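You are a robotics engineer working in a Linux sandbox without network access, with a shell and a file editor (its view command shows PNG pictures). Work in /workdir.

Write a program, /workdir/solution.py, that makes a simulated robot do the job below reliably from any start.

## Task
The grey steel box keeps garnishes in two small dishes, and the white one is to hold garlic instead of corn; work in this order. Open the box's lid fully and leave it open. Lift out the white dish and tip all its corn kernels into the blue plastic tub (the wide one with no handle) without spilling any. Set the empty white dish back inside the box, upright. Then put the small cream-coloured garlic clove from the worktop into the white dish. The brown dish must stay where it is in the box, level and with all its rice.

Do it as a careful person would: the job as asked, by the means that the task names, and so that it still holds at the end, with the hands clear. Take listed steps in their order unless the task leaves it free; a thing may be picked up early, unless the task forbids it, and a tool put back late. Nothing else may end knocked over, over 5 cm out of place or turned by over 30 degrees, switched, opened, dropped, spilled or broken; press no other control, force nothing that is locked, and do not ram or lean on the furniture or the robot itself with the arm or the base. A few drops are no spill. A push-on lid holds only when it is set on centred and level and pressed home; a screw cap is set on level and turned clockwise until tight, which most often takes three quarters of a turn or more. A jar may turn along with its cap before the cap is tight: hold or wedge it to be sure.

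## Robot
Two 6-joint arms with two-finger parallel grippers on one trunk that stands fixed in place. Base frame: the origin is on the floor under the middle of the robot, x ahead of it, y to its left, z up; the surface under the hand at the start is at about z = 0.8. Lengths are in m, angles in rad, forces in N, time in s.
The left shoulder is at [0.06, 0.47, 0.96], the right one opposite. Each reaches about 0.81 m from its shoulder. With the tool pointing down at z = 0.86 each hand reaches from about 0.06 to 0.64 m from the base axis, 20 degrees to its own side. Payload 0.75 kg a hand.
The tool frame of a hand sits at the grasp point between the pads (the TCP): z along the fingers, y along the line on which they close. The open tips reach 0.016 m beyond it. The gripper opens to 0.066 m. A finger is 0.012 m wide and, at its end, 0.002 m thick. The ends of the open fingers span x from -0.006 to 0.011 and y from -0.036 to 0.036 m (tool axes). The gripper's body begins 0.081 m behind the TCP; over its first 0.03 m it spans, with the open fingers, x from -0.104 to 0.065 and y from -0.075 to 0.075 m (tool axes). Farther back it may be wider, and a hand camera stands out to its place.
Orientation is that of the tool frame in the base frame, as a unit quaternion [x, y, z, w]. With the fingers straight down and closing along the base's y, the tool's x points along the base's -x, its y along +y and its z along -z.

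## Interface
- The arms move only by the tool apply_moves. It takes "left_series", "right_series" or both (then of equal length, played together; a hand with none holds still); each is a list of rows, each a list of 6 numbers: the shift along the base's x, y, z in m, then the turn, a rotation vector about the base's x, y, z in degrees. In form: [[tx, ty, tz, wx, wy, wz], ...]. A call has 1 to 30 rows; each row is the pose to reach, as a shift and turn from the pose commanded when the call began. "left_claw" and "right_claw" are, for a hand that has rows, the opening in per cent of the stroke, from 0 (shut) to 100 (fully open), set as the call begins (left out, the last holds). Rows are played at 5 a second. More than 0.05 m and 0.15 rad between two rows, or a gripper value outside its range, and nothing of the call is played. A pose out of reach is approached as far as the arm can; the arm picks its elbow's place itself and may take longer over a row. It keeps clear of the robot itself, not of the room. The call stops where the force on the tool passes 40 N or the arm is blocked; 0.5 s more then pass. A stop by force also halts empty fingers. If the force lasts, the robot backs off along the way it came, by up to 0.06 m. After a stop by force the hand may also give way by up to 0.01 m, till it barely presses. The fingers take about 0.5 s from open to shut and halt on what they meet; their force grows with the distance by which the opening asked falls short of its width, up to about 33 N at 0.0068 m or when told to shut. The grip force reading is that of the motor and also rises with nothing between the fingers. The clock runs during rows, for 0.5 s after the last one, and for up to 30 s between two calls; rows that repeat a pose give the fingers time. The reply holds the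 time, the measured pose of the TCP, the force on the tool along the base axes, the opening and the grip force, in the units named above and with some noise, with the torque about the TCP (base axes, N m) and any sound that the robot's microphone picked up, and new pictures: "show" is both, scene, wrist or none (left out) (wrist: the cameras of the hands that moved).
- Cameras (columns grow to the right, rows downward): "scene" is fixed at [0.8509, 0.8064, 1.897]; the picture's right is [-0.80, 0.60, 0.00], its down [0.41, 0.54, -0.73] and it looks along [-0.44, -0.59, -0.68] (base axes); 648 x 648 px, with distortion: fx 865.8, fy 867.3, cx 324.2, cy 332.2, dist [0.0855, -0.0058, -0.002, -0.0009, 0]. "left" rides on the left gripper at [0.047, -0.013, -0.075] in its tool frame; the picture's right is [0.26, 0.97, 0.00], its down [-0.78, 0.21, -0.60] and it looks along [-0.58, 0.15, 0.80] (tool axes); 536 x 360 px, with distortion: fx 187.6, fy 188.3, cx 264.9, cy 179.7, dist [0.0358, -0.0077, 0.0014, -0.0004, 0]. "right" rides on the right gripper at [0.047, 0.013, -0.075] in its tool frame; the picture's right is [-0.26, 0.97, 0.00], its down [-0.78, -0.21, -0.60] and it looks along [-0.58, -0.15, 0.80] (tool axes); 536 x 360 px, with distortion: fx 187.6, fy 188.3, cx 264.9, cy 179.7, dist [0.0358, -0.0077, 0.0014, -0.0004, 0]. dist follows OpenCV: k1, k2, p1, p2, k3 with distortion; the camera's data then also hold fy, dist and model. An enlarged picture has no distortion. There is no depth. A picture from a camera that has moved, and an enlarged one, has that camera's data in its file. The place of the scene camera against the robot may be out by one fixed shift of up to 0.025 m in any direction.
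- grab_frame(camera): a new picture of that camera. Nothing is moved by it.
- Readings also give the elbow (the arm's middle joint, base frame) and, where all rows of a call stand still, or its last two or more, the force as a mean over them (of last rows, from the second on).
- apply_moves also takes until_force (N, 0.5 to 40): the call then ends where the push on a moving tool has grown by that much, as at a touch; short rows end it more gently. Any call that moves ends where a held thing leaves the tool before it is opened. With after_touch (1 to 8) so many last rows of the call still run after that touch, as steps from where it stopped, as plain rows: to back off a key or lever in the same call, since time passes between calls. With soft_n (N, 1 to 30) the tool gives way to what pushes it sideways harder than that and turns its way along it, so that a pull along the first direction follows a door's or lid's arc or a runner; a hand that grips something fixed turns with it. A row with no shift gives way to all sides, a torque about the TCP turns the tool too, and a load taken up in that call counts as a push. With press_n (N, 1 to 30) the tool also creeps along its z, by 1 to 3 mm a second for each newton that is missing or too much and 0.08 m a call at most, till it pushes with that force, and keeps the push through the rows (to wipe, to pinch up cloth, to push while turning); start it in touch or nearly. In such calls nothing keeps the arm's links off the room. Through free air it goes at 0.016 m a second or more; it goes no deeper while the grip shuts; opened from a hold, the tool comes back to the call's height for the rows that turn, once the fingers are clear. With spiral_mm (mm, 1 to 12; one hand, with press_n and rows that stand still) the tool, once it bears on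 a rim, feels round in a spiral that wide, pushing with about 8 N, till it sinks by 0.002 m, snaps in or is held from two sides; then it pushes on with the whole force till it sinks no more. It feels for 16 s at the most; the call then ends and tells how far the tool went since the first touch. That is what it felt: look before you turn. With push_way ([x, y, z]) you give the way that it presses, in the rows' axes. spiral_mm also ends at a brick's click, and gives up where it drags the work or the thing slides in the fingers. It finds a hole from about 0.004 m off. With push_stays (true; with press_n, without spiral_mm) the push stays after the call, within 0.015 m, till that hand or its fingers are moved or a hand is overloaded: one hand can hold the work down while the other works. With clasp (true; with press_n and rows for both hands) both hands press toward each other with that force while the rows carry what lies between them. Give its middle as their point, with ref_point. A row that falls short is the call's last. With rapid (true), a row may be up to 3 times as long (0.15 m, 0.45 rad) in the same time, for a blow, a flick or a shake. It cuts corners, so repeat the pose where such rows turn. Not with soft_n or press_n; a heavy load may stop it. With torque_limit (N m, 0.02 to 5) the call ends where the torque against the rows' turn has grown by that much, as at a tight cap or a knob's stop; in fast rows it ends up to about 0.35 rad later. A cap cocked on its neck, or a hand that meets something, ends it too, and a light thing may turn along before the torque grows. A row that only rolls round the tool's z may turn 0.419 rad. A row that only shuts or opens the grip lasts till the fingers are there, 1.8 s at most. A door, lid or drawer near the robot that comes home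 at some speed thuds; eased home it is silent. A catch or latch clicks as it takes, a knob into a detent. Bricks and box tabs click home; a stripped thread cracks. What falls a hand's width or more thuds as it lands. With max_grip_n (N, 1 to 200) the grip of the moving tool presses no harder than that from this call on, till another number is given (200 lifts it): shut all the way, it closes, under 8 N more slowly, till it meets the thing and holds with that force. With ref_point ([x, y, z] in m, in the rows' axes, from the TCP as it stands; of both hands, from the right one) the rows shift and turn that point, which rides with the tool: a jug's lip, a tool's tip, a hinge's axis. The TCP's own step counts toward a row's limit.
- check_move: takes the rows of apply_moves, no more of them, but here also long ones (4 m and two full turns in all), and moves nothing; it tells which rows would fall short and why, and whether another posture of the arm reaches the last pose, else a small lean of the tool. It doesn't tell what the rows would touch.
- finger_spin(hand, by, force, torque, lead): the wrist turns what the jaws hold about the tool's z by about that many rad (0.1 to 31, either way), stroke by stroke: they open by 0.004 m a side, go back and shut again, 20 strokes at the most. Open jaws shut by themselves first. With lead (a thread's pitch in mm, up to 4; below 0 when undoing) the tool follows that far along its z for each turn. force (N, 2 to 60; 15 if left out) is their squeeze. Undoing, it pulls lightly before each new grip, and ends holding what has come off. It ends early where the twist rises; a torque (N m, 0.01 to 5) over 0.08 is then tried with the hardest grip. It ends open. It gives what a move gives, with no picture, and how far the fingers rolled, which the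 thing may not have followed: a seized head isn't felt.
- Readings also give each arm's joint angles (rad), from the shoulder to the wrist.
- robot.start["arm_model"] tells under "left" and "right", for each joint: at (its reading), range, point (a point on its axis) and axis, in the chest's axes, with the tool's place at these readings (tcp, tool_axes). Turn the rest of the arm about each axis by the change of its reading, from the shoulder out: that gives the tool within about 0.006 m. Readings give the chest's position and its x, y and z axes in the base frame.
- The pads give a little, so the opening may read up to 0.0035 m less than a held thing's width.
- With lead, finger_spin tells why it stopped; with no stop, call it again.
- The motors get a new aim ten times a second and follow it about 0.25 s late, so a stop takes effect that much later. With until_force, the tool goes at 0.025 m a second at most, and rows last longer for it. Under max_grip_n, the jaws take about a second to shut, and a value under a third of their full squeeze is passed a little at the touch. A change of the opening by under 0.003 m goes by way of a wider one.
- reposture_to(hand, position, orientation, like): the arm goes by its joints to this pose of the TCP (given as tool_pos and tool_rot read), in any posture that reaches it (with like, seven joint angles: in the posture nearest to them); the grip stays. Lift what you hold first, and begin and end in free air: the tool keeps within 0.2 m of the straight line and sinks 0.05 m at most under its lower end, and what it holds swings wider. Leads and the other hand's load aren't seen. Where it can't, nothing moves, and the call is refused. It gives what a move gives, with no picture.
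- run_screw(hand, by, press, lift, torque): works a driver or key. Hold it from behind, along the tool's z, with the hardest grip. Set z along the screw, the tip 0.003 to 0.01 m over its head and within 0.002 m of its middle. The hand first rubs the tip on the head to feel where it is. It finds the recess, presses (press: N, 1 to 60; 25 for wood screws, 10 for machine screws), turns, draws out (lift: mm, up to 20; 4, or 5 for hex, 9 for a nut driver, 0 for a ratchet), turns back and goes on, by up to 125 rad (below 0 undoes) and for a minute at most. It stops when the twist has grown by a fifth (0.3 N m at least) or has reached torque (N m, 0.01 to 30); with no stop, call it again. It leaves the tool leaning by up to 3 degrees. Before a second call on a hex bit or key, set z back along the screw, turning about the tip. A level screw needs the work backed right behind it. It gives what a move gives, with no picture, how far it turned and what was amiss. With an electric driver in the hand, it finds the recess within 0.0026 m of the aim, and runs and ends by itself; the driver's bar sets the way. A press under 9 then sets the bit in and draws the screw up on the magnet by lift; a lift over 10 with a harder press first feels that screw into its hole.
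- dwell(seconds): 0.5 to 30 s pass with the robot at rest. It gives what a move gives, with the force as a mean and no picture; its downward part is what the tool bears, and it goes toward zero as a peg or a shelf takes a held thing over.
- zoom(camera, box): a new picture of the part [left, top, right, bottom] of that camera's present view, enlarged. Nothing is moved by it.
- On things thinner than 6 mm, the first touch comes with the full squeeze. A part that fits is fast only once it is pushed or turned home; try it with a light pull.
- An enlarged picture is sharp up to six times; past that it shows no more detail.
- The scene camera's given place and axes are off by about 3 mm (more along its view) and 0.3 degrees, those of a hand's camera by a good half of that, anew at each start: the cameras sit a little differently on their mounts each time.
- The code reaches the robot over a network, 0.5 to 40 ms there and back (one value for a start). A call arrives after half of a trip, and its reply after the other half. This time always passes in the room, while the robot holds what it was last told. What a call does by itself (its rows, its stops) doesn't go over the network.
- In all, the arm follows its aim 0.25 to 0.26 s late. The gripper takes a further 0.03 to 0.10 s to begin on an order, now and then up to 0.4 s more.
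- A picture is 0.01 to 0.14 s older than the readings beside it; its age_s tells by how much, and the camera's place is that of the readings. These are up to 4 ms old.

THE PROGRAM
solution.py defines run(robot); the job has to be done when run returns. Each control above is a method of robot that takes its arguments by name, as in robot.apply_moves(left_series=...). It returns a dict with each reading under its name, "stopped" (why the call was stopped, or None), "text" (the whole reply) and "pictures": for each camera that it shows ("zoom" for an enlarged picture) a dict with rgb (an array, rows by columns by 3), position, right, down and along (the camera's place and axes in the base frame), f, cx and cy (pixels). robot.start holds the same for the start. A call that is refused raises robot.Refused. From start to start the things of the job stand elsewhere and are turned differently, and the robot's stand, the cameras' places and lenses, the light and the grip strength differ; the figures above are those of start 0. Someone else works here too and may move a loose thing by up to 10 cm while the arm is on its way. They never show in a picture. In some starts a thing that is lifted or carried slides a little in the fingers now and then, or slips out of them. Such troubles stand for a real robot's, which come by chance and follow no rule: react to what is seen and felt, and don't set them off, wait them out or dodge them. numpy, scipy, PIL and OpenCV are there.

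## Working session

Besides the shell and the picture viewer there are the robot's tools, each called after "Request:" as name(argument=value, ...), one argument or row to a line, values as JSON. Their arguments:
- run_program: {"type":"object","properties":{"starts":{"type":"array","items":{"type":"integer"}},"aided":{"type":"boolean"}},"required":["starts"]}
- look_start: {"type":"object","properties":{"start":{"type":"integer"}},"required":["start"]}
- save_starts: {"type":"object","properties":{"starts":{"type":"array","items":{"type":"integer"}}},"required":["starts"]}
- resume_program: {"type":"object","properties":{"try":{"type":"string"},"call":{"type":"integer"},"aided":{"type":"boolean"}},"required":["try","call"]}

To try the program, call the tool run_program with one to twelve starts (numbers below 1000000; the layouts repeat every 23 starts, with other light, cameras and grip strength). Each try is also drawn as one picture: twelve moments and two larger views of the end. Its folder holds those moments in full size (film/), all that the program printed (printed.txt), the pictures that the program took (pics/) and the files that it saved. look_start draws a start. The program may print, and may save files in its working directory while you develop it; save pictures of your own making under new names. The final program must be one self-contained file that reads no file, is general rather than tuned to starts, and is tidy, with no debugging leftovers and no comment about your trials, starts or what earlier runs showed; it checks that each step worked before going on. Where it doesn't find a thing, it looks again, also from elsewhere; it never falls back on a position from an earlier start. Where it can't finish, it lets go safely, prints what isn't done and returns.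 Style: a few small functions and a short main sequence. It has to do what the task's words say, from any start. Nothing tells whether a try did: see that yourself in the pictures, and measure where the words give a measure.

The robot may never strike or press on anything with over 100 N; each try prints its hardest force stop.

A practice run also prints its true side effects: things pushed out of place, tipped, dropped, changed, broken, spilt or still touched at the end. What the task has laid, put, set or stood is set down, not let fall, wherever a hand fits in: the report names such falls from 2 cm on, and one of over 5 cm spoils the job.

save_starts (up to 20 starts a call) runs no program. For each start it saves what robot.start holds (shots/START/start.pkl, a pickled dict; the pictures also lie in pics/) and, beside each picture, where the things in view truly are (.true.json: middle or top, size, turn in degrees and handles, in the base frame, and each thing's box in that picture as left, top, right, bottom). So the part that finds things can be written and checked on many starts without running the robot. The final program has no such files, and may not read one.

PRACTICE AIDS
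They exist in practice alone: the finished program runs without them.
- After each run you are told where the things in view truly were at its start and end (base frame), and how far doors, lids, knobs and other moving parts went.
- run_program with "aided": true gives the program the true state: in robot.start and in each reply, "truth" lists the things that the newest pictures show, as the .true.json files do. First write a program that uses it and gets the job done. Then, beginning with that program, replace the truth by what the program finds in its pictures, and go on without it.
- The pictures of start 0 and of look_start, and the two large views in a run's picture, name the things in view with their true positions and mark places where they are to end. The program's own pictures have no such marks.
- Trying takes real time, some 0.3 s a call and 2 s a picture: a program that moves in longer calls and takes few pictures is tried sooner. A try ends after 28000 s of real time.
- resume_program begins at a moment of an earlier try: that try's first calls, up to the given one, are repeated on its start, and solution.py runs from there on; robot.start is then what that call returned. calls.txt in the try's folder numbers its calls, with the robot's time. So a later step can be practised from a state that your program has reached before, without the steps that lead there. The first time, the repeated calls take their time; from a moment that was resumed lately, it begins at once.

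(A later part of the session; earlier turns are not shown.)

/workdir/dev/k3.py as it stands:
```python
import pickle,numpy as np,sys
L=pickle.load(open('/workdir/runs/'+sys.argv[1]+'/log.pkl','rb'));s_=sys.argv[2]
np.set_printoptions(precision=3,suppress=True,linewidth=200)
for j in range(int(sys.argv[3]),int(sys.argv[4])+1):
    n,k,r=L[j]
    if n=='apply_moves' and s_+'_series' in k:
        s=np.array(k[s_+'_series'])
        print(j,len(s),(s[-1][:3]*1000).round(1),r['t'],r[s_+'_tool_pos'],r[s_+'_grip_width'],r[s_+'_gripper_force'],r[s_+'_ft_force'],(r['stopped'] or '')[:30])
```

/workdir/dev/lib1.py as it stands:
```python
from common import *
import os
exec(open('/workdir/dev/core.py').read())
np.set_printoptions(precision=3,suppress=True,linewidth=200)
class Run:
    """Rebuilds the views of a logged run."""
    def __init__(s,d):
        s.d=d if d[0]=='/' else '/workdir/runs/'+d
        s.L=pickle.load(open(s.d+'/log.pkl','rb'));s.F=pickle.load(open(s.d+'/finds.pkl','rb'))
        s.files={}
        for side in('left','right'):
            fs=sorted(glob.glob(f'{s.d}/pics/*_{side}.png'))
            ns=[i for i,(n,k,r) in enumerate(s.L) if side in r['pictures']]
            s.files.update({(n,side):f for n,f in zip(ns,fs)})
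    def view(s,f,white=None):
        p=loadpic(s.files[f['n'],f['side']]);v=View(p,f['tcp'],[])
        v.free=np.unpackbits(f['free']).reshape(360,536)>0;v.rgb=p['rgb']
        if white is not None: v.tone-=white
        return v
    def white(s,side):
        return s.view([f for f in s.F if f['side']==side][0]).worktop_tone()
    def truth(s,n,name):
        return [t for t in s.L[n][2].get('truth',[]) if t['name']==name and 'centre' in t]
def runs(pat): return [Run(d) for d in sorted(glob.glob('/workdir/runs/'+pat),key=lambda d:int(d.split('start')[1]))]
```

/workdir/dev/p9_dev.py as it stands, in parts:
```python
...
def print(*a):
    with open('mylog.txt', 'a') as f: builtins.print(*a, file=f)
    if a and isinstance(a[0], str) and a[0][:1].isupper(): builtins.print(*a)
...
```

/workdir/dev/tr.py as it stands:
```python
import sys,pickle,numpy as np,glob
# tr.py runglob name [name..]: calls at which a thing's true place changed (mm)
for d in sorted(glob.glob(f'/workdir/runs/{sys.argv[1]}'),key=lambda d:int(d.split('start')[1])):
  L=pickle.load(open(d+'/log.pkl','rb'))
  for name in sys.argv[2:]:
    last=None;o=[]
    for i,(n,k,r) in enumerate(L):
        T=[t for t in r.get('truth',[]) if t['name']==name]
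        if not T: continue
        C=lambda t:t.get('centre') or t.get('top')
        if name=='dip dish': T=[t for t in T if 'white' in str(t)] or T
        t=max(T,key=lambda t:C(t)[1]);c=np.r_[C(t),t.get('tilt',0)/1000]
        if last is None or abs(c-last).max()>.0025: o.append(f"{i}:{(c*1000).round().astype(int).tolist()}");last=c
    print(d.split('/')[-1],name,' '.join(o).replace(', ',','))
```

```bash
cd /workdir; cat runs/035_start127/mylog.txt | cut -c1-200 | sed -n '/yellow/,$p' | grep -v "glide.*\[\[" | head -130; cd dev; python tr.py '035_start127' 'garlic clove'
```

```text
yellow 2235
best the white dish 1.6 [ -0.04    0.006   0.033 -57.894  30.     40.106]
39 l t74 to [ 0.3695 -0.0785  0.9174] [-58.  30.  40.] err [-0.6  5.  -6. ] F [  9. -14.   4.] w 0.021  
  see 40 l the white dish [ 0.4317 -0.1228  0.8129 -2.5195] vs truth [-3.3 -7.8  8.9] [0.0, -0.18, -0.99]
  see 48 l the white dish [ 0.4302 -0.1207  0.8111 -4.224 ] vs truth [-4.8 -5.7  7.1] [0.0, -0.21, -1.06]
  see 54 l the white dish [ 0.4314 -0.1219  0.8122 -6.9721] vs truth [-3.6 -6.9  8.2] [0.0, -0.29, -1.1]
61 l grip 0 w 0.0023 moved [ 0.4 -0.3 -1.1]
62 l t94 to [ 0.3961 -0.1226  0.9769] [-58.  30.  40.] err [-11.7  18.8 -32.6] F [  7. -12.  -6.] w 0.0023  
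best the tub 21.5 -127.769
stop 63 stopped in row 2 (left hand): the force on the tool passed its limit a
stop 64 stopped in row 3 (left hand): the force on the tool passed its limit a
65 l t100 to [0.3619 0.1932 0.9552] [-128.   15.   40.] err [-1.1 -5.3 -7.6] F [ 15. -12.  -2.] w 0.0022  
  see 66 l the tub [ 0.3747  0.1755  0.796  -0.6216] vs truth [ 0.7 -0.5 -4. ] [0.0, 0.78, 0.01]
67 l t104 to [0.3522 0.1971 0.9734] [-128.  -48.   40.] err [-3.  -1.7  5.3] F [-7. 17. -5.] w 0.0022  
68 l t108 to [0.3216 0.1575 0.9573] [-128.  -92.   40.] err [ 0.2 -3.3  5.3] F [-3. 10.  2.] w 0.0019  
69 l t111 to [0.3534 0.1986 0.9566] [-128.   15.   40.] err [-1.3 -4.   0.1] F [11. -8.  2.] w 0.0019  
70 l t115 to [ 0.3901 -0.117   0.9248] [-58.  30.  40.] err [-1.1 -1.7  1.1] F [ 5. -8.  6.] w 0.0019  
83 l grip 0.018 w 0.018 moved [-0.2 -0.3 -0.1]
84 l t128 to [ 0.3939 -0.1148  0.9311] [-58.  30.  40.] err [ -1.4  -2.5 -17.8] F [-10.  16.  -6.] w 0.018  
stop 85 stopped in row 8 (left hand): the force on the tool passed its limit a
stop 86 stopped in row 3 (left hand): the force on the tool passed its limit a
stop 87 stopped in row 3 (left hand): the force on the tool passed its limit a
stop 88 stopped in row 6 (left hand): the force on the tool passed its limit a
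88 l t134 to [ 0.3973 -0.0672  0.9689] [-58.  25. -58.] err [ -2.9 -20.3 -21.7] F [ 11. -19.   6.] w 0.018 stopped in row 6 (left hand): the force on the tool passed its limit at 40 N (the readings ar
89 l t137 to [0.3747 0.1755 0.983 ] [-43.   0. -43.] err [ 1.8 -3.4  0.7] F [ 14. -15.   1.] w 0.018  
90 l grip 0.066 w 0.0658 moved [-0.6  2.2  0.1]
  see 91 l the white dish [0.3929 0.1639 0.7535 1.6886] vs truth [-46.1 281.9 -50.5] [0.0, -0.76, -1.14]
Trouble: the white dish lies upside down
92 l t142 to [0.3  0.38 1.1 ] [-20.   0.   0.] err [ 3.9 -3.6 10.1] F [13. -6.  8.] w 0.0658  
93 r t144 to [ 0.3  -0.38  1.1 ] [20.  0.  0.] err [ 0.3 -0.2  1.1] F [ 0. -1. -1.] w 0.0253  
94 l t146 to [0.4  0.22 1.11] [-36.   0. -36.] err [ 0.1  0.5 12.5] F [-16.  14. -15.] w 0.0658  
  see 95 l the tub [ 0.3841  0.1704  0.7958 -2.0548] vs truth [10.1 -5.6 -4.2] [0.0, 0.59, 0.01]
96 l t150 to [ 0.3973 -0.0672  0.9689] [-58.  25. -58.] err [0.8 2.  5.2] F [-17.  27.  -6.] w 0.0658  
  see 97 l the white dish [ 0.4356 -0.1232  0.8102 -1.4266] vs truth [-3.4 -5.2  6.2] [0.0, -0.16, -1.02]
yellow 0
best the white dish 1.6 [ -0.04    0.006   0.033 -57.894  30.     40.106]
99 l t155 to [ 0.3729 -0.0815  0.9169] [-58.  30.  40.] err [ 1.1  0.8 -1.3] F [ 10. -18.   4.] w 0.0208  
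  see 100 l the white dish [ 0.4344 -0.124   0.8117 -2.3557] vs truth [-4.6 -6.   7.7] [0.0, -0.16, -1.06]
  see 108 l the white dish [ 0.435  -0.1244  0.8125 -0.2649] vs truth [-4.  -6.4  8.5] [0.0, -0.13, -1.07]
  see 114 l the white dish [ 0.4351 -0.1246  0.8113  0.6913] vs truth [-3.9 -6.6  7.3] [0.0, -0.25, -1.14]
121 l grip 0 w 0.0019 moved [ 0.2 -0.2 -0.5]
122 l t175 to [ 0.3981 -0.121   0.9673] [-58.  30.  40.] err [ -9.2  11.4 -27.8] F [ -0.   1. -10.] w 0.0019  
123 l t177 to [ 0.3904 -0.1168  0.9244] [-58.  30.  40.] err [-0.   1.6 -8.3] F [ 14. -25.   2.] w 0.0019  
138 l grip 0.018 w 0.0183 moved [-0.3 -0.3  0. ]
139 l t191 to [ 0.3931 -0.1174  0.9182] [-58.  30.  40.] err [ -2.3   1.4 -17.4] F [-7. 13. -8.] w 0.0183  
stop 140 stopped in row 8 (left hand): the force on the tool passed its limit a
stop 141 stopped in row 4 (left hand): the force on the tool passed its limit a
stop 142 stopped in row 3 (left hand): the force on the tool passed its limit a
stop 143 stopped in row 5 (left hand): the force on the tool passed its limit a
143 l t197 to [ 0.3973 -0.0672  0.9689] [-58.  25. -58.] err [ -4.7 -27.8 -25.9] F [ 10. -20.   6.] w 0.0183 stopped in row 5 (left hand): the force on the tool passed its limit at 40 N (the readings 
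stop 144 stopped in row 3 (left hand): the force on the tool passed its limit a
145 l t201 to [0.3841 0.1704 0.983 ] [-43.   0. -43.] err [ 0.7 -7.4 -7. ] F [ 14. -15.   0.] w 0.0183  
146 l grip 0.066 w 0.0657 moved [-0.7  1.2 -0.5]
  see 147 l the white dish None vs truth None [0.0, -0.72, -1.14]
148 l t206 to [0.3675 0.0247 0.979 ] [-55.   0. -55.] err [ 0.4 -3.3  2.9] F [-18.  29. -11.] w 0.0657  
  see 149 l the white dish None vs truth None [0.0, 0.08, 0.04]
150 l t210 to [ 0.3973 -0.0672  0.9689] [-58.  25. -58.] err [ 0.7 -3.   7.9] F [ 4. -5.  7.] w 0.0657  
  see 151 l the white dish [ 0.435  -0.1217  0.8109 -3.1146] vs truth [-3.  -5.7  6.9] [0.0, -0.16, -1.01]
yellow 0
153 l t212 to [ 0.3948 -0.0583  0.9629] [-58.  30. -58.] err [ -1.5  -5.1 -22.6] F [ 17. -28.   2.] w 0.0657  
  see 154 l the white dish [ 0.434  -0.123   0.8096 -2.0141] vs truth [-4.  -7.   5.6] [0.0, -0.2, -1.05]
  see 155 l the garlic None vs truth None None
156 l t214 to [0.3279 0.0681 1.0625] [-56.   5. -56.] err [  0.5  -7.8 -13.9] F [ -2.   2. -10.] w 0.0657  
  see 157 l the garlic [ 0.3345 -0.0059  0.8    -0.2224] vs truth [14.5 -5.9  0. ] [0.0, 0.34, 0.07]
best the garlic 45.6 ['right', array([ -0.001,   0.002,   0.016,  59.401,   0.   , -60.   ]), array([  -0.002,    0.001,    0.022,   42.853,    0.   , -120.   ])]
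158 l t222 to [0.3  0.38 1.1 ] [-20.   0.   0.] err [ 4.7 -7.   4.4] F [13. -7.  6.] w 0.0657  
159 r t226 to [ 0.3345 -0.0059  0.9635] [59.  0. 59.] err [-0.9 -1.5 -2.9] F [-15. -28.  -8.] w 0.0253  
160 r grip 0.066 w 0.0656 moved [-0.3  0.5 -0.1]
  see 161 r the garlic [ 0.3074 -0.0109  0.8     0.3466] vs truth [-12.6 -10.9   0. ] [0.0, 0.37, 0.06]
162 r t233 to [ 0.3064 -0.0091  0.901 ] [ 59.   0. -60.] err [ 0.1 -3.1 -8.6] F [ 8. 14.  3.] w 0.0405  
  see 163 r the garlic [ 0.3152 -0.0172  0.7998  1.4029] vs truth [ -4.8 -17.2  -0.2] [0.0, 0.35, 0.03]
  see 171 r the garlic [ 0.319  -0.0165  0.7999  0.7514] vs truth [ -1.  -16.5  -0.1] [0.0, 0.36, 0.03]
  see 177 r the garlic [ 0.3212 -0.0159  0.7998  1.2965] vs truth [  1.2 -15.9  -0.2] [0.0, 0.35, 0.03]
188 r lift_off 4 [ 0.1 -1.2  2.7]
  see 189 r the garlic [ 0.3245 -0.0158  0.7997  1.0611] vs truth [  4.5 -15.8  -0.3] [0.0, 0.34, 0.03]
190 r grip 0 w 0.0166 moved [0.7 0.8 1.8]
191 r t258 to [ 0.3228 -0.0119  0.9102] [ 59.   0. -60.] err [ -3.   -4.9 -65.7] F [3. 5. 6.] w 0.0 stopped in row 5 (right hand): the held thing left the tool; the commanded pose is now the measured 
Trouble: what the right hand held slipped out
192 l t259 to [0.3  0.38 1.1 ] [-20.   0.   0.] err [ 2.  -5.2  5. ] F [-2. -0. -3.] w 0.0657  
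193 r t263 to [ 0.3  -0.38  1.1 ] [20.  0.  0.] err [ 4.6  5.8 -4. ] F [8. 5. 2.] w 0.0  
194 l t267 to [ 0.394  -0.0596  0.9629] [-58.  30. -58.] err [ 2.  -1.3 -2.1] F [-14.  24.  -4.] w 0.0657  
  see 195 l the white dish [ 0.4337 -0.1229  0.81   -2.2283] vs truth [-4.3 -6.9  6. ] [0.0, -0.22, -1.06]
  see 196 l the garlic None vs truth None None
197 l t270 to [0.3279 0.0681 1.0625] [-56.   5. -56.] err [  1.5  -9.2 -18.1] F [ -2.   2. -10.] w 0.0657  
  see 198 l the garlic [ 0.3356 -0.0028  0.8    -0.7512] vs truth [12.6 -2.8  3. ] [0.0, 0.34, 0.06]
best the garlic 45.6 ['right', array([ -0.001,   0.002,   0.016,  59.465,   0.   , -60.   ]), array([  -0.002,    0.001,    0.022,   42.884,    0.   , -120.   ])]
199 l t279 to [0.3  0.38 1.1 ] [-20.   0.   0.] err [ 6.  -8.4  3. ] F [14. -6.  7.] w 0.0657  
200 r t282 to [ 0.3356 -0.0028  0.9635] [59.  0. 59.] err [ 1.5 -0.7 -3.8] F [-16. -29.  -8.] w 0.0  
201 r grip 0.066 w 0.0661 moved [ 0.6  1.8 -1.4]
  see 202 r the garlic [ 0.309  -0.0096  0.8    -0.4093] vs truth [-14.   -9.6   3. ] [0.0, 0.37, 0.06]
203 r t289 to [ 0.3081 -0.0078  0.901 ] [ 59.   0. -60.] err [ 0.2  0.1 -5.8] F [ 7. 11.  4.] w 0.04  
  see 204 r the garlic [ 0.3197 -0.0168  0.7997  0.958 ] vs truth [ -3.3 -16.8   2.7] [0.0, 0.34, 0.01]
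  see 213 r the garlic None vs truth None None
Trouble: the garlic is no longer where it was
214 l t297 to [0.3  0.38 1.1 ] [-20.   0.   0.] err [ 3.7 -6.9  2.7] F [ 5. -3.  1.] w 0.0657  
215 r t301 to [ 0.3  -0.38  1.1 ] [20.  0.  0.] err [ 3.9  3.7 -4.7] F [10.  6.  2.] w 0.04  
216 l t305 to [ 0.3937 -0.0594  0.9629] [-58.  30. -58.] err [ 1.5  1.3 -1.1] F [-14.  24.  -5.] w 0.0657  
  see 217 l the white dish [ 0.4334 -0.1225  0.8104 -5.1101] vs truth [-4.6 -6.5  6.4] [0.0, -0.19, -1.04]
  see 218 l the garlic None vs truth None None
219 l t308 to [0.3279 0.0681 1.0625] [-56.   5. -56.] err [  2.   -7.4 -20.2] F [ -2.   2. -10.] w 0.0657  
  see 220 l the garlic [0.325 0.089 0.8   0.523] vs truth [12. -6.  3.] [0.0, 0.32, 0.04]
best the garlic 38.4 ['right', array([-0.001, -0.001,  0.016, 64.642, 20.   ,  0.   ]), array([  -0.002,    0.001,    0.022,   42.938,    0.   , -120.   ])]
221 l t317 to [0.3  0.38 1.1 ] [-20.   0.   0.] err [ 7.2 -7.7  3.2] F [12. -7.  6.] w 0.0657  
222 r t321 to [0.3084 0.0539 0.9584] [65. 15. 65.] err [ 0.7 -1.1 -4.2] F [-12. -27.  -6.] w 0.04  
223 r grip 0.066 w 0.0659 moved [-0.1  0.3  0. ]
  see 224 r the garlic [0.3042 0.0779 0.8    3.0902] vs truth [ -8.8 -17.1   3. ] [0.0, 0.36, 0.04]
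225 r t327 to [0.2913 0.0505 0.896 ] [65. 20.  0.] err [0.3 0.9 2.5] F [2. 4. 7.] w 0.0399  
  see 226 r the garlic [0.313  0.0707 0.7999 5.5938] vs truth [ -0.  -24.3   2.9] [0.0, 0.34, 0.04]
  see 233 r the garlic [0.3157 0.0719 0.7998 5.6321] vs truth [  2.7 -23.1   2.8] [0.0, 0.34, 0.03]
  see 241 r the garlic [0.3174 0.0724 0.7996 3.4249] vs truth [  4.4 -22.6   2.6] [0.0, 0.34, 0.02]
254 r lift_off 5 [0.7 1.1 5.5]
  see 255 r the garlic [0.3195 0.0737 0.7975 1.7441] vs truth [  6.5 -21.3   0.5] [0.0, 0.32, 0.02]
256 r t349 to [0.3205 0.0753 0.9127] [65. 20.  0.] err [ -3.7  -4.4 -34.5] F [-2. -3. -8.] w 0.0398  
257 r t351 to [0.3065 0.0463 0.8936] [65. 20.  0.] err [-0.   1.7  1.6] F [2. 5. 7.] w 0.0398  
  see 258 r the garlic [0.3142 0.0741 0.7979 0.9429] vs truth [  1.2 -20.9   0.9] [0.0, 0.35, 0.04]
  see 265 r the garlic [ 0.3173  0.0726  0.7978 -0.356 ] vs truth [  4.3 -22.4   0.8] [0.0, 0.35, 0.04]
  see 271 r the garlic [0.3186 0.0727 0.7978 0.9773] vs truth [  5.6 -22.3   0.8] [0.0, 0.34, 0.03]
283 r lift_off 5 [-0.7 -1.   3.2]
  see 284 r the garlic [0.3195 0.0738 0.7975 3.8666] vs truth [  6.5 -21.2   0.5] [0.0, 0.33, 0.02]
Trouble: what the right hand held slipped out
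286 l t375 to [0.3  0.38 1.1 ] [-20.   0.   0.] err [ 3.7 -5.5  5. ] F [ 1. -1.  1.] w 0.0657  
287 r t380 to [ 0.3  -0.38  1.1 ] [20.  0.  0.] err [3.7 4.4 6.3] F [ 6.  3. -2.] w 0.0001  
288 l t384 to [ 0.3934 -0.0591  0.9629] [-58.  30. -58.] err [ 3.1 -0.6 -4.3] F [-14.  22.  -3.] w 0.0657  
  see 289 l the white dish [ 0.4334 -0.1228  0.8103 -4.4864] vs truth [-4.6 -6.8  6.3] [0.0, -0.17, -1.02]
  see 290 l the garlic None vs truth None None
291 l t387 to [0.3279 0.0681 1.0625] [-56.   5. -56.] err [  4.4  -9.9 -18.4] F [ -2.   1. -10.] w 0.0657  
  see 292 l the garlic [0.3321 0.1003 0.8    0.1978] vs truth [12.1 -6.7  3. ] [0.0, 0.31, 0.04]
best the garlic 23.9 ['right', array([-0.001, -0.002,  0.016, 64.5  , 30.   ,  0.   ]), array([  -0.002,    0.001,    0.022,   42.918,    0.   , -120.   ])]
293 l t395 to [0.3  0.38 1.1 ] [-20.   0.   0.] err [ 8.2 -6.8  1.2] F [14. -7.  6.] w 0.0657  
294 r t399 to [0.3154 0.0652 0.9584] [64. 15. 64.] err [1.7 0.2 6.4] F [-12. -28.  -6.] w 0.0001  
035_start127 garlic clove 0:[320,0,807,0] 190:[316,-2,807,26] 191:[323,0,807,20] 205:[319,51,807,13] 206:[313,95,806,23] 285:[320,107,806,23] 326:[320,117,807,20] 446:[330,122,806,23] 498:[337,127,808,34]
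```

```bash
cd /workdir; cat runs/035_start127/mylog.txt | cut -c1-200 | sed -n '/^294 r/,$p' | grep -v "to \[0.3  .*1.1 \]\|l t[0-9]* to\|white dish\|l the garlic" | head -90; cd dev; python k3.py 035_start127 right 184 192;  python k3.py 035_start127 right 279 286; cat g2.py; cat show.py
```

```text
294 r t399 to [0.3154 0.0652 0.9584] [64. 15. 64.] err [1.7 0.2 6.4] F [-12. -28.  -6.] w 0.0001  
295 r grip 0.066 w 0.066 moved [0.  1.4 0.9]
  see 296 r the garlic [0.3101 0.0916 0.8    2.9177] vs truth [ -9.9 -15.4   3. ] [0.0, 0.36, 0.04]
297 r t405 to [0.2906 0.0507 0.8894] [64. 30.  0.] err [ 3.6  3.7 13. ] F [3. 3. 6.] w 0.0402  
  see 298 r the garlic [0.3227 0.0766 0.7999 0.7893] vs truth [  2.7 -30.4   2.9] [0.0, 0.33, 0.03]
305 r glide [0.3107 0.0515 0.859 ] err [ 0.5 -0.2 -0. ] w 0.0402 [[-4,0,-3 -3,-5,-3 1,1,0 1,0,0 0,-1,0 1,0,1 0,0,0]]
  see 306 r the garlic [ 0.3293  0.079   0.7997 -0.4579] vs truth [  9.3 -28.    2.7] [0.0, 0.33, 0.02]
311 r glide [0.3221 0.0639 0.8398] err [-0.3 -1.4 -0.2] w 0.0402 [[-1,2,1 0,-1,-1 0,0,-1 1,0,0 0,-1,-1]]
  see 312 r the garlic [0.3295 0.0819 0.7992 1.7367] vs truth [  9.5 -25.1   2.2] [0.0, 0.33, 0.02]
320 r glide [0.3283 0.0794 0.805 ] err [-0.   0.5  9.9] w 0.04 [[1,-1,0 0,0,0 1,1,1 1,2,4 0,2,1 0,2,3 0,1,3 -1,-4,-8]]
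324 r lift_off 4 [-0.9 -1.   1.2]
  see 325 r the garlic [0.3303 0.0819 0.7961 3.1543] vs truth [ 10.3 -25.1  -0.9] [0.0, 0.31, 0.01]
326 r grip 0 w 0.0 moved [0.6 2.5 3. ]
Trouble: the garlic was missed
329 r t437 to [ 0.3  -0.38  1.1 ] [20.  0.  0.] err [3.5 5.8 5. ] F [ 1.  2. -9.] w 0.0  
best the garlic 11.8 ['right', array([-0.002, -0.002,  0.016, 35.217, 30.   ,  0.   ]), array([  -0.002,    0.001,    0.022,   42.885,    0.   , -120.   ])]
336 r t456 to [0.3116 0.0747 0.9584] [65. 15. 65.] err [ 1.6 -0.1  6.9] F [-13. -31.  -8.] w 0.0  
337 r grip 0.066 w 0.0659 moved [-0.2  0.5  0.3]
  see 338 r the garlic [ 0.3062  0.0975  0.8    -0.0348] vs truth [-13.8 -19.5   3. ] [0.0, 0.33, 0.04]
339 r t462 to [0.2692 0.0714 0.8894] [35. 30.  0.] err [ 1.7  2.2 12.8] F [2. 5. 6.] w 0.0399  
  see 340 r the garlic [ 0.3182  0.0831  0.7998 -0.4584] vs truth [ -1.8 -33.9   2.8] [0.0, 0.32, 0.02]
348 r glide [0.2955 0.067  0.8589] err [0.3 1.7 1.2] w 0.0399 [[-4,-1,-15 0,-3,9 1,-2,0 0,1,0 -1,1,1 -1,0,0 0,0,-1 0,2,1]]
  see 349 r the garlic [0.3228 0.0849 0.7996 1.7003] vs truth [  2.8 -32.1   2.6] [0.0, 0.31, 0.01]
355 r glide [0.3091 0.0752 0.8397] err [0.  0.2 0.5] w 0.0399 [[0,0,-1 1,0,0 0,0,0 0,0,-1 0,0,1 0,0,1]]
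  see 356 r the garlic [0.3248 0.0877 0.7992 1.7951] vs truth [  4.8 -29.3   2.2] [0.0, 0.31, 0.01]
364 r glide [0.3225 0.0861 0.805 ] err [ 0.5 -0.5  7. ] w 0.0395 [[-1,0,-1 0,1,2 1,2,2 2,2,2 1,-1,-1 1,-1,3 0,0,3 -1,1,-9]]
369 r lift_off 5 [-0.4  0.4  4.5]
  see 370 r the garlic [0.3299 0.0916 0.793  4.094 ] vs truth [  9.9 -25.4  -4. ] [0.0, 0.31, 0.01]
371 r grip 0 w 0.0 moved [0.5 1.2 2. ]
Trouble: the garlic was missed
374 r t496 to [ 0.3  -0.38  1.1 ] [20.  0.  0.] err [3.1 4.2 7.2] F [ 3.  1. -8.] w 0.0  
best the garlic 12.6 ['right', array([-0.002, -0.002,  0.016, 35.107, 30.   ,  0.   ]), array([  -0.002,    0.001,    0.022,   42.994,    0.   , -120.   ])]
381 r t513 to [0.3122 0.0734 0.9584] [65. 15. 65.] err [0.9 1.7 7.4] F [-13. -31.  -8.] w 0.0  
382 r grip 0.066 w 0.0656 moved [-0.2  0.4  0.1]
  see 383 r the garlic [ 0.306   0.0985  0.8    -0.3318] vs truth [-14.  -18.5   3. ] [0.0, 0.33, 0.04]
384 r t520 to [0.269  0.0725 0.8894] [35. 30.  0.] err [ 2.1  3.3 13.2] F [2. 4. 6.] w 0.0394  
  see 385 r the garlic [0.3153 0.0834 0.7998 2.4139] vs truth [ -4.7 -33.6   2.8] [0.0, 0.32, 0.02]
393 r glide [0.2925 0.0674 0.8589] err [0.4 0.3 0.2] w 0.0394 [[-3,1,-14 -1,-4,5 1,0,3 0,0,0 0,-1,0 -1,0,-1 1,0,0 0,0,0]]
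  see 394 r the garlic [0.3237 0.085  0.7997 1.578 ] vs truth [  3.7 -32.    2.7] [0.0, 0.31, 0.01]
399 r glide [0.31   0.0754 0.8397] err [-0.9  0.   0.6] w 0.0394 [[-1,0,0 1,0,1 0,1,-1 0,0,0 0,0,-1]]
  see 400 r the garlic [0.3241 0.0875 0.7992 4.3301] vs truth [  4.1 -29.5   2.2] [0.0, 0.3, 0.01]
409 r glide [0.3218 0.0859 0.805 ] err [ 0.3 -0.8  6.9] w 0.0386 [[0,0,0 0,0,1 1,2,3 1,1,1 1,0,0 1,-1,2 0,-1,3 0,-1,3 -1,3,-10]]
415 r lift_off 6 [-1.3 -2.6  0.6]
  see 416 r the garlic [0.3309 0.0914 0.793  6.026 ] vs truth [ 10.9 -25.6  -4. ] [0.0, 0.31, 0.01]
417 r t543 to [0.3202 0.086  0.8994] [35. 30.  0.] err [  0.   -4.2 -20.7] F [-1. -3. -8.] w 0.0397  
418 r t545 to [0.2939 0.0654 0.8824] [35. 30.  0.] err [ 2.   2.5 13.3] F [2. 5. 6.] w 0.0397  
  see 419 r the garlic [0.3218 0.0881 0.7939 4.8459] vs truth [  1.8 -28.9  -3.1] [0.0, 0.33, 0.03]
426 r glide [0.2991 0.0722 0.853 ] err [-0.4 -0.1 -0.3] w 0.0397 [[1,-2,0 -2,-4,-6 -2,3,0 0,1,2 1,1,1 0,0,0 0,0,0]]
  see 427 r the garlic [0.3271 0.0872 0.7938 2.5864] vs truth [  7.1 -29.8  -3.2] [0.0, 0.33, 0.03]
432 r glide [0.3133 0.0775 0.8338] err [-1.1 -0.4 -0.6] w 0.0397 [[0,-2,-3 0,0,0 0,1,1 0,0,0 -1,0,-1]]
  see 433 r the garlic [0.3294 0.0895 0.7936 1.1055] vs truth [  9.4 -27.5  -3.4] [0.0, 0.33, 0.02]
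440 r glide [0.3271 0.0879 0.7994] err [ 1.3  0.1 12.2] w 0.0396 [[-1,1,0 1,1,1 1,3,4 1,1,1 1,1,4 1,1,4 -1,-2,-9]]
444 r lift_off 4 [-0.8 -0.8  3.7]
  see 445 r the garlic [ 0.3297  0.0921  0.7928 -1.1685] vs truth [  9.7 -24.9  -4.2] [0.0, 0.3, 0.01]
446 r grip 0 w 0.0002 moved [1.4 0.5 0.1]
Trouble: the garlic was missed
449 r t576 to [ 0.3  -0.38  1.1 ] [20.  0.  0.] err [2.2 5.7 5.8] F [ 1.  1. -8.] w 0.0002  
best the garlic -11.9 ['right', array([-0.001, -0.003,  0.016, 64.586, 30.   ,  0.   ]), array([  -0.002,    0.001,    0.022,   42.8  ,    0.   , -120.   ])]
456 r t596 to [0.3169 0.0705 0.9545] [65. 20. 65.] err [1.7 0.9 7.9] F [ -9. -20.  -3.] w 0.0002  
457 r grip 0.066 w 0.0658 moved [ 0.5  2.  -0.2]
  see 458 r the garlic [0.317  0.1074 0.7999 1.7221] vs truth [-13.  -14.6   2.9] [0.0, 0.32, 0.01]
459 r t602 to [0.2975 0.0665 0.8893] [65. 30.  0.] err [ 2.2  3.1 14.2] F [1. 4. 7.] w 0.0396  
  see 460 r the garlic None vs truth None [0.0, 0.29, 0.0]
Trouble: the garlic is no longer where it was
462 r t608 to [ 0.3  -0.38  1.1 ] [20.  0.  0.] err [1.3 5.1 3.5] F [  1.   1. -10.] w 0.0396  
best the garlic -12.2 ['right', array([-0.001, -0.003,  0.016, 64.609, 30.   ,  0.   ]), array([  -0.002,    0.001,    0.022,   42.926,    0.   , -120.   ])]
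469 r t627 to [0.3167 0.0707 0.9545] [65. 20. 65.] err [ 2.3 -0.5  6.2] F [-11. -25.  -5.] w 0.0396  
470 r grip 0.066 w 0.0659 moved [0.4 2.2 0.4]
  see 471 r the garlic [ 0.3193  0.1097  0.7998 -2.3872] vs truth [-10.7 -12.3   2.8] [0.0, 0.31, 0.01]
472 r t633 to [0.2999 0.0688 0.8892] [65. 30.  0.] err [ 1.8  3.3 13.5] F [3. 4. 7.] w 0.0401  
  see 473 r the garlic [ 0.3378  0.1047  0.7996 -0.7933] vs truth [  7.8 -17.3   2.6] [0.0, 0.3, 0.0]
480 r glide [0.3259 0.0796 0.8587] err [ 0.5 -1.   0. ] w 0.0401 [[-2,1,0 -3,-5,-6 0,0,0 0,0,0 0,-1,0 1,1,0 1,-1,0]]
  see 481 r the garlic [0.3403 0.1095 0.799  1.5078] vs truth [ 10.3 -12.5   2. ] [0.0, 0.29, 0.0]
486 r glide [0.3331 0.0943 0.8391] err [-0.3 -0.1  0.9] w 0.0401 [[1,1,1 0,-1,-1 1,1,1 0,0,-1 0,0,0]]
  see 487 r the garlic [0.3372 0.1017 0.7985 1.7769] vs truth [  7.2 -20.3   1.5] [0.0, 0.26, 0.0]
494 r glide [0.336  0.0992 0.8043] err [ 2.1 -0.1 12.1] w 0.0399 [[-2,-1,0 -1,1,0 0,2,1 2,3,4 2,2,1 2,1,3 -5,-7,-9]]
496 r lift_off 2 [-0.1  0.5  1. ]
  see 497 r the garlic [0.3388 0.101  0.7963 5.322 ] vs truth [  8.8 -21.   -0.7] [0.0, 0.22, 0.0]
498 r grip 0 w 0.0 moved [ 1.8 -0.4  1. ]
Trouble: the garlic was missed
501 r t663 to [ 0.3  -0.38  1.1 ] [20.  0.  0.] err [4.5 4.6 7. ] F [ 0.  1. -9.] w 0.0  
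184 1 [-2.4 -1.9 10.5] 248.8 [0.3193, -0.0149, 0.8168] 0.0412 1.7 [-1.3, 0.2, 8.5] 
185 1 [0.  0.  2.2] 249.5 [0.3191, -0.0152, 0.8169] 0.0408 1.0 [1.8, 4.6, 4.7] 
186 1 [0.2 0.3 2.1] 250.2 [0.3188, -0.0155, 0.8169] 0.0401 0.0 [-4.0, -4.1, 0.6] 
187 1 [0.5 0.6 2.1] 250.9 [0.319, -0.0168, 0.8169] 0.0401 0.0 [-7.1, -10.4, -0.7] 
188 1 [0.3 1.9 2.1] 251.6 [0.3194, -0.0161, 0.8195] 0.0401 0.1 [-10.3, -18.0, -0.2] 
190 10 [0. 0. 0.] 256.5 [0.3201, -0.0153, 0.8213] 0.0166 6.5 [-8.7, -15.0, 0.8] 
191 6 [ 0.  0. 85.] 257.9 [0.3198, -0.0168, 0.8445] 0.0 10.2 [2.9, 5.0, 6.0] stopped in row 5 (right hand):
279 1 [0.  0.  2.2] 366.9 [0.3184, 0.071, 0.8161] 0.0398 0.1 [-4.7, -9.1, 2.6] 
280 1 [0.  0.1 2.1] 367.6 [0.3183, 0.0709, 0.8161] 0.0398 0.1 [-3.4, -7.8, 1.5] 
281 1 [0.1 0.2 2.1] 368.3 [0.3181, 0.0705, 0.8161] 0.0398 0.1 [-3.2, -5.3, 1.0] 
282 1 [0.3 0.6 2.1] 369.0 [0.3173, 0.0694, 0.8162] 0.0395 0.1 [-7.4, -12.5, 0.6] 
283 1 [1.1 1.7 2. ] 369.7 [0.3177, 0.0701, 0.8192] 0.0395 0.1 [-9.2, -19.9, 0.0] 
285 10 [0. 0. 0.] 373.9 [0.3176, 0.0719, 0.8207] 0.0001 0.1 [4.0, 9.3, 0.1] stopped in row 4 (right hand):
import pickle,glob,numpy as np,sys,re
from scipy.spatial.transform import Rotation as R
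rows=[]
for pat in sys.argv[1:]:
  for d in sorted(glob.glob(f'/workdir/runs/{pat}_start*')):
    try: L=pickle.load(open(d+'/log.pkl','rb'))
    except Exception: continue
    G=lambda i:next((t for t in L[i][2].get('truth',[]) if t['name']=='garlic clove'),None)
    for i,(n,k,r) in enumerate(L):
        if n=='apply_moves' and k.get('max_grip_n',99)<=10:
            s='left' if 'left_series' in k else 'right'
            a,b=G(i-1),G(i)
            if not a or not b: continue
            rot=R.from_quat(r[s+'_tool_rot']);y=rot.apply([0,1,0]);x=rot.apply([1,0,0]);z=rot.apply([0,0,1])
            rel=(np.degrees(np.arctan2(y[1],y[0]))-a['yaw'])%180
            dsp=(np.array(b['centre'])-a['centre'])*1000
            w2=L[i+1][2].get(s+'_grip_width',0)
            rows.append((rel,f"{d[14:]:13s} {s[0]} rel {rel:4.0f} lean {np.degrees(np.arccos(-z[2])):3.0f} w {r[s+'_grip_width']*1000:4.1f}->{w2*1000:4.1f} dx {dsp@x:3.0f} dy {dsp@y:3.0f} dz {dsp[2]:2.0f} turn {(b['yaw']-a['yaw']+180)%360-180:4.0f} tilt {a.get('tilt')}->{b.get('tilt')}"))
for r in sorted(rows): print(r[1])
import sys
from common import *
# show.py out cols scale files...
ims=[cv2.imread(f)[:,:,::-1].copy() for f in sys.argv[4:]]
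for i,f in zip(ims,sys.argv[4:]): cv2.putText(i,f.split('/')[-1][:-4],(4,16),0,.55,(0,255,0),1,cv2.LINE_AA)
sheet(ims,int(sys.argv[2]),sys.argv[1],float(sys.argv[3]))
```

```bash
cd /workdir/dev; cat > g3.py <<'E'
import pickle,glob,numpy as np,sys,re
from scipy.spatial.transform import Rotation as R
for pat in sys.argv[1:]:
  for d in sorted(glob.glob(f'/workdir/runs/{pat}_start*')):
    try: L=pickle.load(open(d+'/log.pkl','rb')); F=pickle.load(open(d+'/finds.pkl','rb'))
    except Exception: continue
    G=lambda i:next((t for t in L[i][2].get('truth',[]) if t['name']=='garlic clove'),None)
    for i,(n,k,r) in enumerate(L):
        if n=='apply_moves' and k.get('max_grip_n',99)<=10:
            s='left' if 'left_series' in k else 'right'
            a,b=G(i-1),G(i)
            if not a or not b: continue
            zs=[L[j][2][s+'_tool_pos'][2] for j in range(i-10,i) if s+'_tool_pos' in L[j][2]]
            pos=np.array(r[s+'_tool_pos']); rot=R.from_quat(r[s+'_tool_rot']);y=rot.apply([0,1,0]);x=rot.apply([1,0,0]);z=rot.apply([0,0,1])
            f=[f for f in F if f['n']<i and f['thing']=='the garlic' and f['r'] is not None][-1]
            g=rot.inv().apply(f['r'][:3]+[0,0,.007]-pos)*1e3
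            rel=(np.degrees(np.arctan2(y[1],y[0]))-a['yaw'])%180
            dsp=(np.array(b['centre'])-a['centre'])*1000
            w=r[s+'_grip_width']*1e3; w2=L[i+1][2].get(s+'_grip_width',0)*1e3
            print(f"{d[14:].replace('start',''):8s} {s[0]} rel {rel:4.0f} lean {np.degrees(np.arccos(-z[2])):3.0f} up {(zs[-1]-min(zs))*1e3:4.1f}->{(pos[2]-min(zs))*1e3:4.1f} g {g[0]:3.0f} {g[1]:3.0f} {g[2]:3.0f} w {w:4.1f}->{w2:4.1f} d {dsp@x:3.0f} {dsp@y:3.0f} {dsp[2]:2.0f} t {a.get('tilt')}->{b.get('tilt')}", 'MISS' if w<8 else 'LOST' if w2<8 else '')
E
python g3.py 016 029 03[0-5]
```

```text
016_101  l rel   63 lean   1 up  0.1->-0.4 g   2   6   9 w 15.4->15.3 d  -0  -7  0 t 0->18 
016_102  r rel   43 lean  20 up  0.1->-0.2 g   4   0  10 w 15.3->15.3 d   1  -1  0 t 0->6 
016_103  l rel    1 lean   1 up  0.1-> 0.0 g   2  -1   9 w 19.1->19.1 d   1  -1  0 t 0->1 
016_104  r rel  180 lean   2 up  0.0->-0.4 g   4  -4   9 w 18.2->18.1 d  -0   2  0 t 0->18 
016_105  r rel   68 lean  20 up  1.2-> 1.5 g   5  -4  10 w 15.5->15.5 d   1   3  1 t 23->15 
016_106  r rel   27 lean  10 up  0.1->-0.4 g   3   5  10 w 22.4->17.5 d   1  -2  0 t 0->20 
016_107  r rel   46 lean   2 up  0.2->-0.3 g   4  -4   9 w 16.0->15.9 d  -2   4  0 t 0->19 
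016_108  r rel   18 lean   0 up  0.1-> 0.0 g   2   5   9 w 17.1->17.4 d   1  -4  1 t 23->23 
016_109  l rel  119 lean   1 up  0.0->-0.2 g   0  -1  10 w 15.1->15.0 d   2   0  0 t 0->20 
016_110  r rel   84 lean   1 up  1.4-> 1.5 g   4  -2  10 w 14.0->14.0 d   0   3  0 t 0->32 
016_111  l rel    6 lean   1 up  0.0->-0.7 g   2  -7   9 w 17.1->17.0 d  -1   8  0 t 0->31 
029_112  l rel   99 lean   1 up  0.0->-0.3 g  -0  -4   9 w 13.4->13.3 d   1   4  1 t 23->38 
029_114  l rel   76 lean  10 up  0.0->-0.4 g   4  -8   9 w 24.4-> 0.0 d   1   4 -1 t 0->23 LOST
029_114  l rel   49 lean  10 up  0.0-> 0.2 g   1  -1  10 w 16.2->16.2 d   0   1  1 t 23->23 
029_115  r rel   25 lean  11 up  0.1-> 0.2 g   3  -1  12 w 17.2->17.2 d   0   2  0 t 0->14 
029_116  r rel   40 lean   1 up  0.5-> 0.2 g   2  -0   9 w 15.0->15.0 d   1   0  0 t 0->7 
029_117  r rel   86 lean  30 up  1.3-> 3.0 g   6  -1  12 w 14.4->13.8 d  -1  -3  1 t 23->23 
029_118  r rel  151 lean   0 up  0.1->-0.3 g   2   3   9 w 17.4->17.4 d  -2  -3  0 t 0->19 
029_119  r rel   19 lean   2 up  0.0-> 0.0 g   2  -6  10 w 17.7->17.3 d  -1   5  0 t 0->18 
029_120  l rel  150 lean   1 up  0.0->-0.5 g  -1  -1   9 w 15.7->15.6 d  -2  -0  0 t 0->9 
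029_121  r rel    5 lean  10 up  1.8-> 1.8 g   7  -2  10 w 15.1-> 0.2 d  -0   4  0 t 0->37 LOST
029_121  r rel  166 lean  11 up  1.4-> 1.3 g   5  -1  11 w 17.2->17.2 d   0   3  0 t 20->20 
029_122  r rel   72 lean  30 up  0.1-> 0.3 g   6   0  10 w 15.1->15.1 d   0   1  0 t 0->2 
029_123  r rel  136 lean   1 up  0.1->-0.8 g   1   2   9 w 14.1->14.1 d  -2   2  0 t 20->16 
035_124  r rel  165 lean  10 up  2.0-> 2.8 g   5  -2  12 w 17.3->17.3 d   0   3  0 t 0->24 
035_125  r rel  103 lean   1 up 10.0->16.2 g   5  -4  20 w  0.2-> 0.2 d   1   5 -1 t 0->23 MISS
035_125  r rel   77 lean  10 up  2.1-> 4.3 g   5   7  15 w 12.2->12.2 d   0  -9  1 t 23->56 
035_126  l rel    1 lean   1 up  2.6-> 4.5 g   3   1  14 w 18.7->18.7 d  -1  -1  0 t 0->2 
035_127  r rel  180 lean   2 up  2.9-> 4.7 g   3  -4  15 w 16.6-> 0.0 d  -0   4  0 t 0->26 LOST
035_127  r rel  114 lean  19 up  3.2-> 4.7 g   3  -1  16 w  0.1-> 0.1 d -13  -1  0 t 23->23 MISS
035_127  r rel  104 lean  30 up  1.4-> 4.4 g   7  -2  15 w  0.0-> 0.0 d  -8   4  1 t 23->20 MISS
035_127  r rel  119 lean  30 up  4.5-> 6.5 g   2  -0  20 w  0.0-> 0.0 d   0   0  0 t 20->20 MISS
035_127  r rel  119 lean  31 up  3.9-> 4.0 g   5   3  15 w  0.2-> 0.2 d  -9  -2 -1 t 20->23 MISS
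035_127  r rel  151 lean  30 up  2.6-> 3.6 g   7   2  14 w  0.0-> 0.0 d  -8  -4  2 t 23->34 MISS
035_128  l rel    3 lean   1 up  3.4-> 4.7 g  -0   1  14 w 14.1-> 0.0 d   0  -1  1 t 20->46 LOST
035_128  l rel   44 lean   0 up  2.9-> 3.8 g   3  -1  13 w 16.0->16.0 d  -0   1  0 t 20->17 
035_129  r rel   28 lean  10 up  2.3-> 4.0 g   5  -0  14 w 17.0->16.9 d  -1   3  0 t 0->10 
035_130  r rel  129 lean   0 up  1.3-> 2.6 g   1   0  12 w 13.6->13.6 d  -1  -2  0 t 90->84 
035_131  r rel  133 lean  19 up  1.6-> 2.9 g  -2   5  15 w 15.9->15.9 d   1  -7  0 t 0->25 
035_132  l rel  119 lean   1 up  1.0-> 1.6 g  -1  -1  11 w 14.8->14.8 d  -1  -1  0 t 0->1 
035_136  r rel  121 lean   9 up  2.6-> 3.8 g   2  -1  15 w 15.0->15.0 d   0   0  0 t 0->0 
035_137  l rel  104 lean   2 up  2.6-> 2.9 g   2   2  13 w 13.3->13.3 d   1  -3  0 t 0->49 
035_145  r rel   73 lean  29 up  3.9-> 5.9 g   6   0  16 w  0.2-> 0.2 d -14   8  0 t 0->20 MISS
035_145  r rel   61 lean  30 up  0.7-> 1.4 g   4  -1  12 w 14.9->14.9 d  -1   1  0 t 20->20 
```

```bash
cd /workdir/dev
cat k6.py; python - <<'E'
import pickle,numpy as np,glob
from scipy.spatial.transform import Rotation as R
np.set_printoptions(precision=3,suppress=True,linewidth=200)
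L=pickle.load(open('/workdir/runs/035_start127/log.pkl','rb'))
sh=np.add(L[0][2]['arm_model']['left']['point'][1],L[0][2]['chest position'])
for j in [61,62,63,64,65,83,84,85,86,87,88,89,96,139,140,141,142,143,144,145,150,153]:
    n,k,r=L[j]
    if n!='apply_moves': continue
    w=np.array(r['left_tool_pos'])-R.from_quat(r['left_tool_rot']).apply([0,0,.2])-sh
    s=np.array(k['left_series'])
    print(j,len(s),s[-1].round(3),'d %.3f'%np.linalg.norm(w),r['left_tool_pos'],r['left_ft_force'],np.array(r['left_joint angles']).round(2),(r['stopped'] or '')[:20])
print(L[85][2]['text'])
E
```

```text
from lib1 import *
for R in runs('015_start*')+runs('016_start*')+runs('029_start*'):
    o=[]
    for i,(n,k,r) in enumerate(R.L):
        if r.get('stopped') and 'force' in r['stopped']:
            s='left' if 'left_series' in k else 'right'
            rot=Rotation.from_quat(r[s+'_tool_rot']);p=np.array(r[s+'_tool_pos'])
            o.append(f"{i}{s[0]} rows{len(k[s+'_series'])} z{p[2]:.3f} span{norm(p-rot.apply(up(.2))-[.06,.47 if s=='left' else -.47,.96]):.2f}")
    if o: print(R.d[-12:],o)
61 5 [0. 0. 0. 0. 0. 0.] d 0.582 [0.3919, -0.1166, 0.8449] [-16.0, 29.5, 0.1] [ 1.06  0.99  0.    0.76 -0.    0.89 -0.66] 
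62 11 [-0.009  0.015  0.13   0.     0.     0.   ] d 0.595 [0.3844, -0.1038, 0.9443] [6.9, -11.8, -5.7] [ 1.06  0.91  0.    0.57 -0.    1.21 -0.66] 
63 16 [ -0.026   0.3    -0.022  15.947  -0.789 -69.455] d 0.590 [0.3829, -0.0964, 0.9522] [-16.1, 28.8, -8.6] [ 1.04  0.85  0.    0.65  0.02  1.18 -0.71] stopped in row 2 (le
64 17 [ -0.021   0.29    0.003  11.599  -2.14  -67.322] d 0.584 [0.3837, -0.0934, 0.9432] [-17.5, 30.1, -7.8] [ 1.04  0.83  0.    0.73  0.02  1.12 -0.74] stopped in row 3 (le
65 18 [ -0.022   0.287   0.012  11.882  -1.143 -65.707] d 0.454 [0.3608, 0.1879, 0.9476] [15.3, -11.5, -1.6] [ 0.62  0.26  0.    1.64  0.3   1.3  -2.4 ] 
83 5 [0. 0. 0. 0. 0. 0.] d 0.575 [0.3904, -0.1172, 0.848] [4.2, -8.5, 0.9] [ 1.07  0.95  0.    0.84 -0.04  0.82 -0.63] 
84 6 [0.    0.    0.085 0.    0.    0.   ] d 0.593 [0.3925, -0.1173, 0.9133] [-9.6, 16.0, -6.4] [ 1.06  0.95  0.    0.61 -0.04  1.08 -0.64] 
85 15 [  0.003   0.048   0.038 -20.908  40.316  86.949] d 0.594 [0.3938, -0.0991, 0.9387] [-3.5, 6.1, -0.2] [ 1.05  0.91  0.    0.58 -0.04  1.2  -0.03] stopped in row 8 (le
86 10 [  0.003   0.032   0.03  -14.352  23.405  55.959] d 0.594 [0.3934, -0.0984, 0.9467] [-11.3, 21.6, -3.0] [ 1.05  0.89  0.    0.6  -0.02  1.19  0.01] stopped in row 3 (le
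87 10 [  0.004   0.031   0.022 -12.717  22.567  53.444] d 0.591 [0.393, -0.0962, 0.9388] [-14.3, 25.4, -6.4] [ 1.04  0.89  0.    0.64 -0.02  1.17  0.06] stopped in row 3 (le
88 10 [  0.004   0.029   0.03  -12.422  21.128  50.915] d 0.588 [0.3944, -0.0875, 0.9472] [10.8, -19.0, 6.5] [ 1.04  0.85  0.    0.67 -0.02  1.18  0.43] stopped in row 6 (le
89 11 [-0.02   0.263  0.036 16.43  20.068 34.386] d 0.490 [0.3765, 0.1721, 0.9837] [14.5, -14.6, 0.6] [ 0.76  0.28  0.    1.45 -0.01  1.42  0.75] 
96 13 [ -0.003  -0.287  -0.141 -21.177 -13.287   0.   ] d 0.583 [0.3981, -0.0652, 0.9741] [-16.7, 26.7, -6.2] [ 1.01  0.76  0.    0.75 -0.02  1.2   1.02] 
139 6 [0.    0.    0.085 0.    0.    0.   ] d 0.592 [0.3908, -0.116, 0.9008] [-6.6, 12.9, -7.5] [ 1.05  0.97  0.    0.62  0.01  1.08 -0.67] 
140 16 [  0.004   0.05    0.051 -20.908  40.316  86.949] d 0.596 [0.3928, -0.1024, 0.9467] [-10.7, 18.0, -3.4] [ 1.04  0.92  0.    0.56  0.    1.2  -0.12] stopped in row 8 (le
141 11 [  0.004   0.035   0.022 -13.107  24.823  60.245] d 0.595 [0.3952, -0.0996, 0.9464] [-12.6, 20.3, -3.6] [ 1.04  0.91  0.    0.57 -0.02  1.2  -0.03] stopped in row 4 (le
142 10 [  0.002   0.032   0.023 -13.481  23.731  55.763] d 0.592 [0.3945, -0.0977, 0.9409] [9.3, -14.6, 5.7] [ 1.04  0.9   0.    0.61 -0.02  1.18  0.06] stopped in row 3 (le
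143 10 [  0.003   0.03    0.028 -12.296  21.61   51.273] d 0.592 [0.3926, -0.095, 0.943] [10.5, -19.5, 5.8] [ 1.04  0.88  0.    0.62 -0.02  1.19  0.18] stopped in row 5 (le
144 13 [-0.008  0.265  0.04  14.418 22.164 48.498] d 0.587 [0.3912, -0.0862, 0.9484] [-17.5, 30.6, -8.0] [ 1.04  0.84  0.    0.68 -0.02  1.18  0.15] stopped in row 3 (le
145 13 [-0.007  0.257  0.035 13.838 21.949 49.983] d 0.499 [0.3848, 0.163, 0.976] [14.5, -15.2, 0.4] [ 0.76  0.33  0.    1.4  -0.01  1.42  0.76] 
150 6 [  0.03   -0.092  -0.01  -21.177 -13.287   0.   ] d 0.586 [0.398, -0.0702, 0.9768] [4.1, -5.0, 7.2] [ 1.02  0.78  0.    0.71 -0.02  1.22  1.03] 
153 3 [-0.002  0.009 -0.006 -4.169 -2.762  0.027] d 0.559 [0.3933, -0.0634, 0.9403] [16.6, -28.5, 2.5] [ 1.02  0.7   0.    0.99 -0.03  0.97  1.03] 
t: 130.1
left_tool_pos: [0.3938, -0.0991, 0.9387]
left_tool_rot: [0.503, 0.835, -0.094, 0.203]
left_ft_force: [-3.5, 6.1, -0.2]
left_wrist_torque: [0.33, 0.13, 0.0]
left_grip_width: 0.018
left_gripper_force: 0.0
left_joint angles: [1.051, 0.913, 0.0, 0.583, -0.037, 1.196, -0.03]
left_elbow: [0.1944, 0.2317, 1.0962]
right_tool_pos: [0.3003, -0.3802, 1.1012]
right_tool_rot: [-0.175, 0.984, 0.005, -0.006]
right_ft_force: [-1.6, -0.5, 0.9]
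right_wrist_torque: [0.03, -0.08, 0.02]
right_grip_width: 0.0253
right_gripper_force: 0.1
right_joint angles: [0.349, -0.323, 0.0, 1.768, 0.012, 1.707, -0.002]
right_elbow: [0.0198, -0.4826, 1.2618]
left joints allow a turn about the tool's z of: [2.967, -2.967]
chest position: [0.0001, 0.0001, 0.9601]
chest axes: [[1.0, 0.0, 0.0], [0.0, 1.0, 0.0], [0.0, 0.0, 1.0]]
stops so far: 3, the hardest at 40 N
stopped in row 8 (left hand): the force on the tool passed its limit at 40 N (the readings are from after the stop); the commanded pose is now the measured one
```

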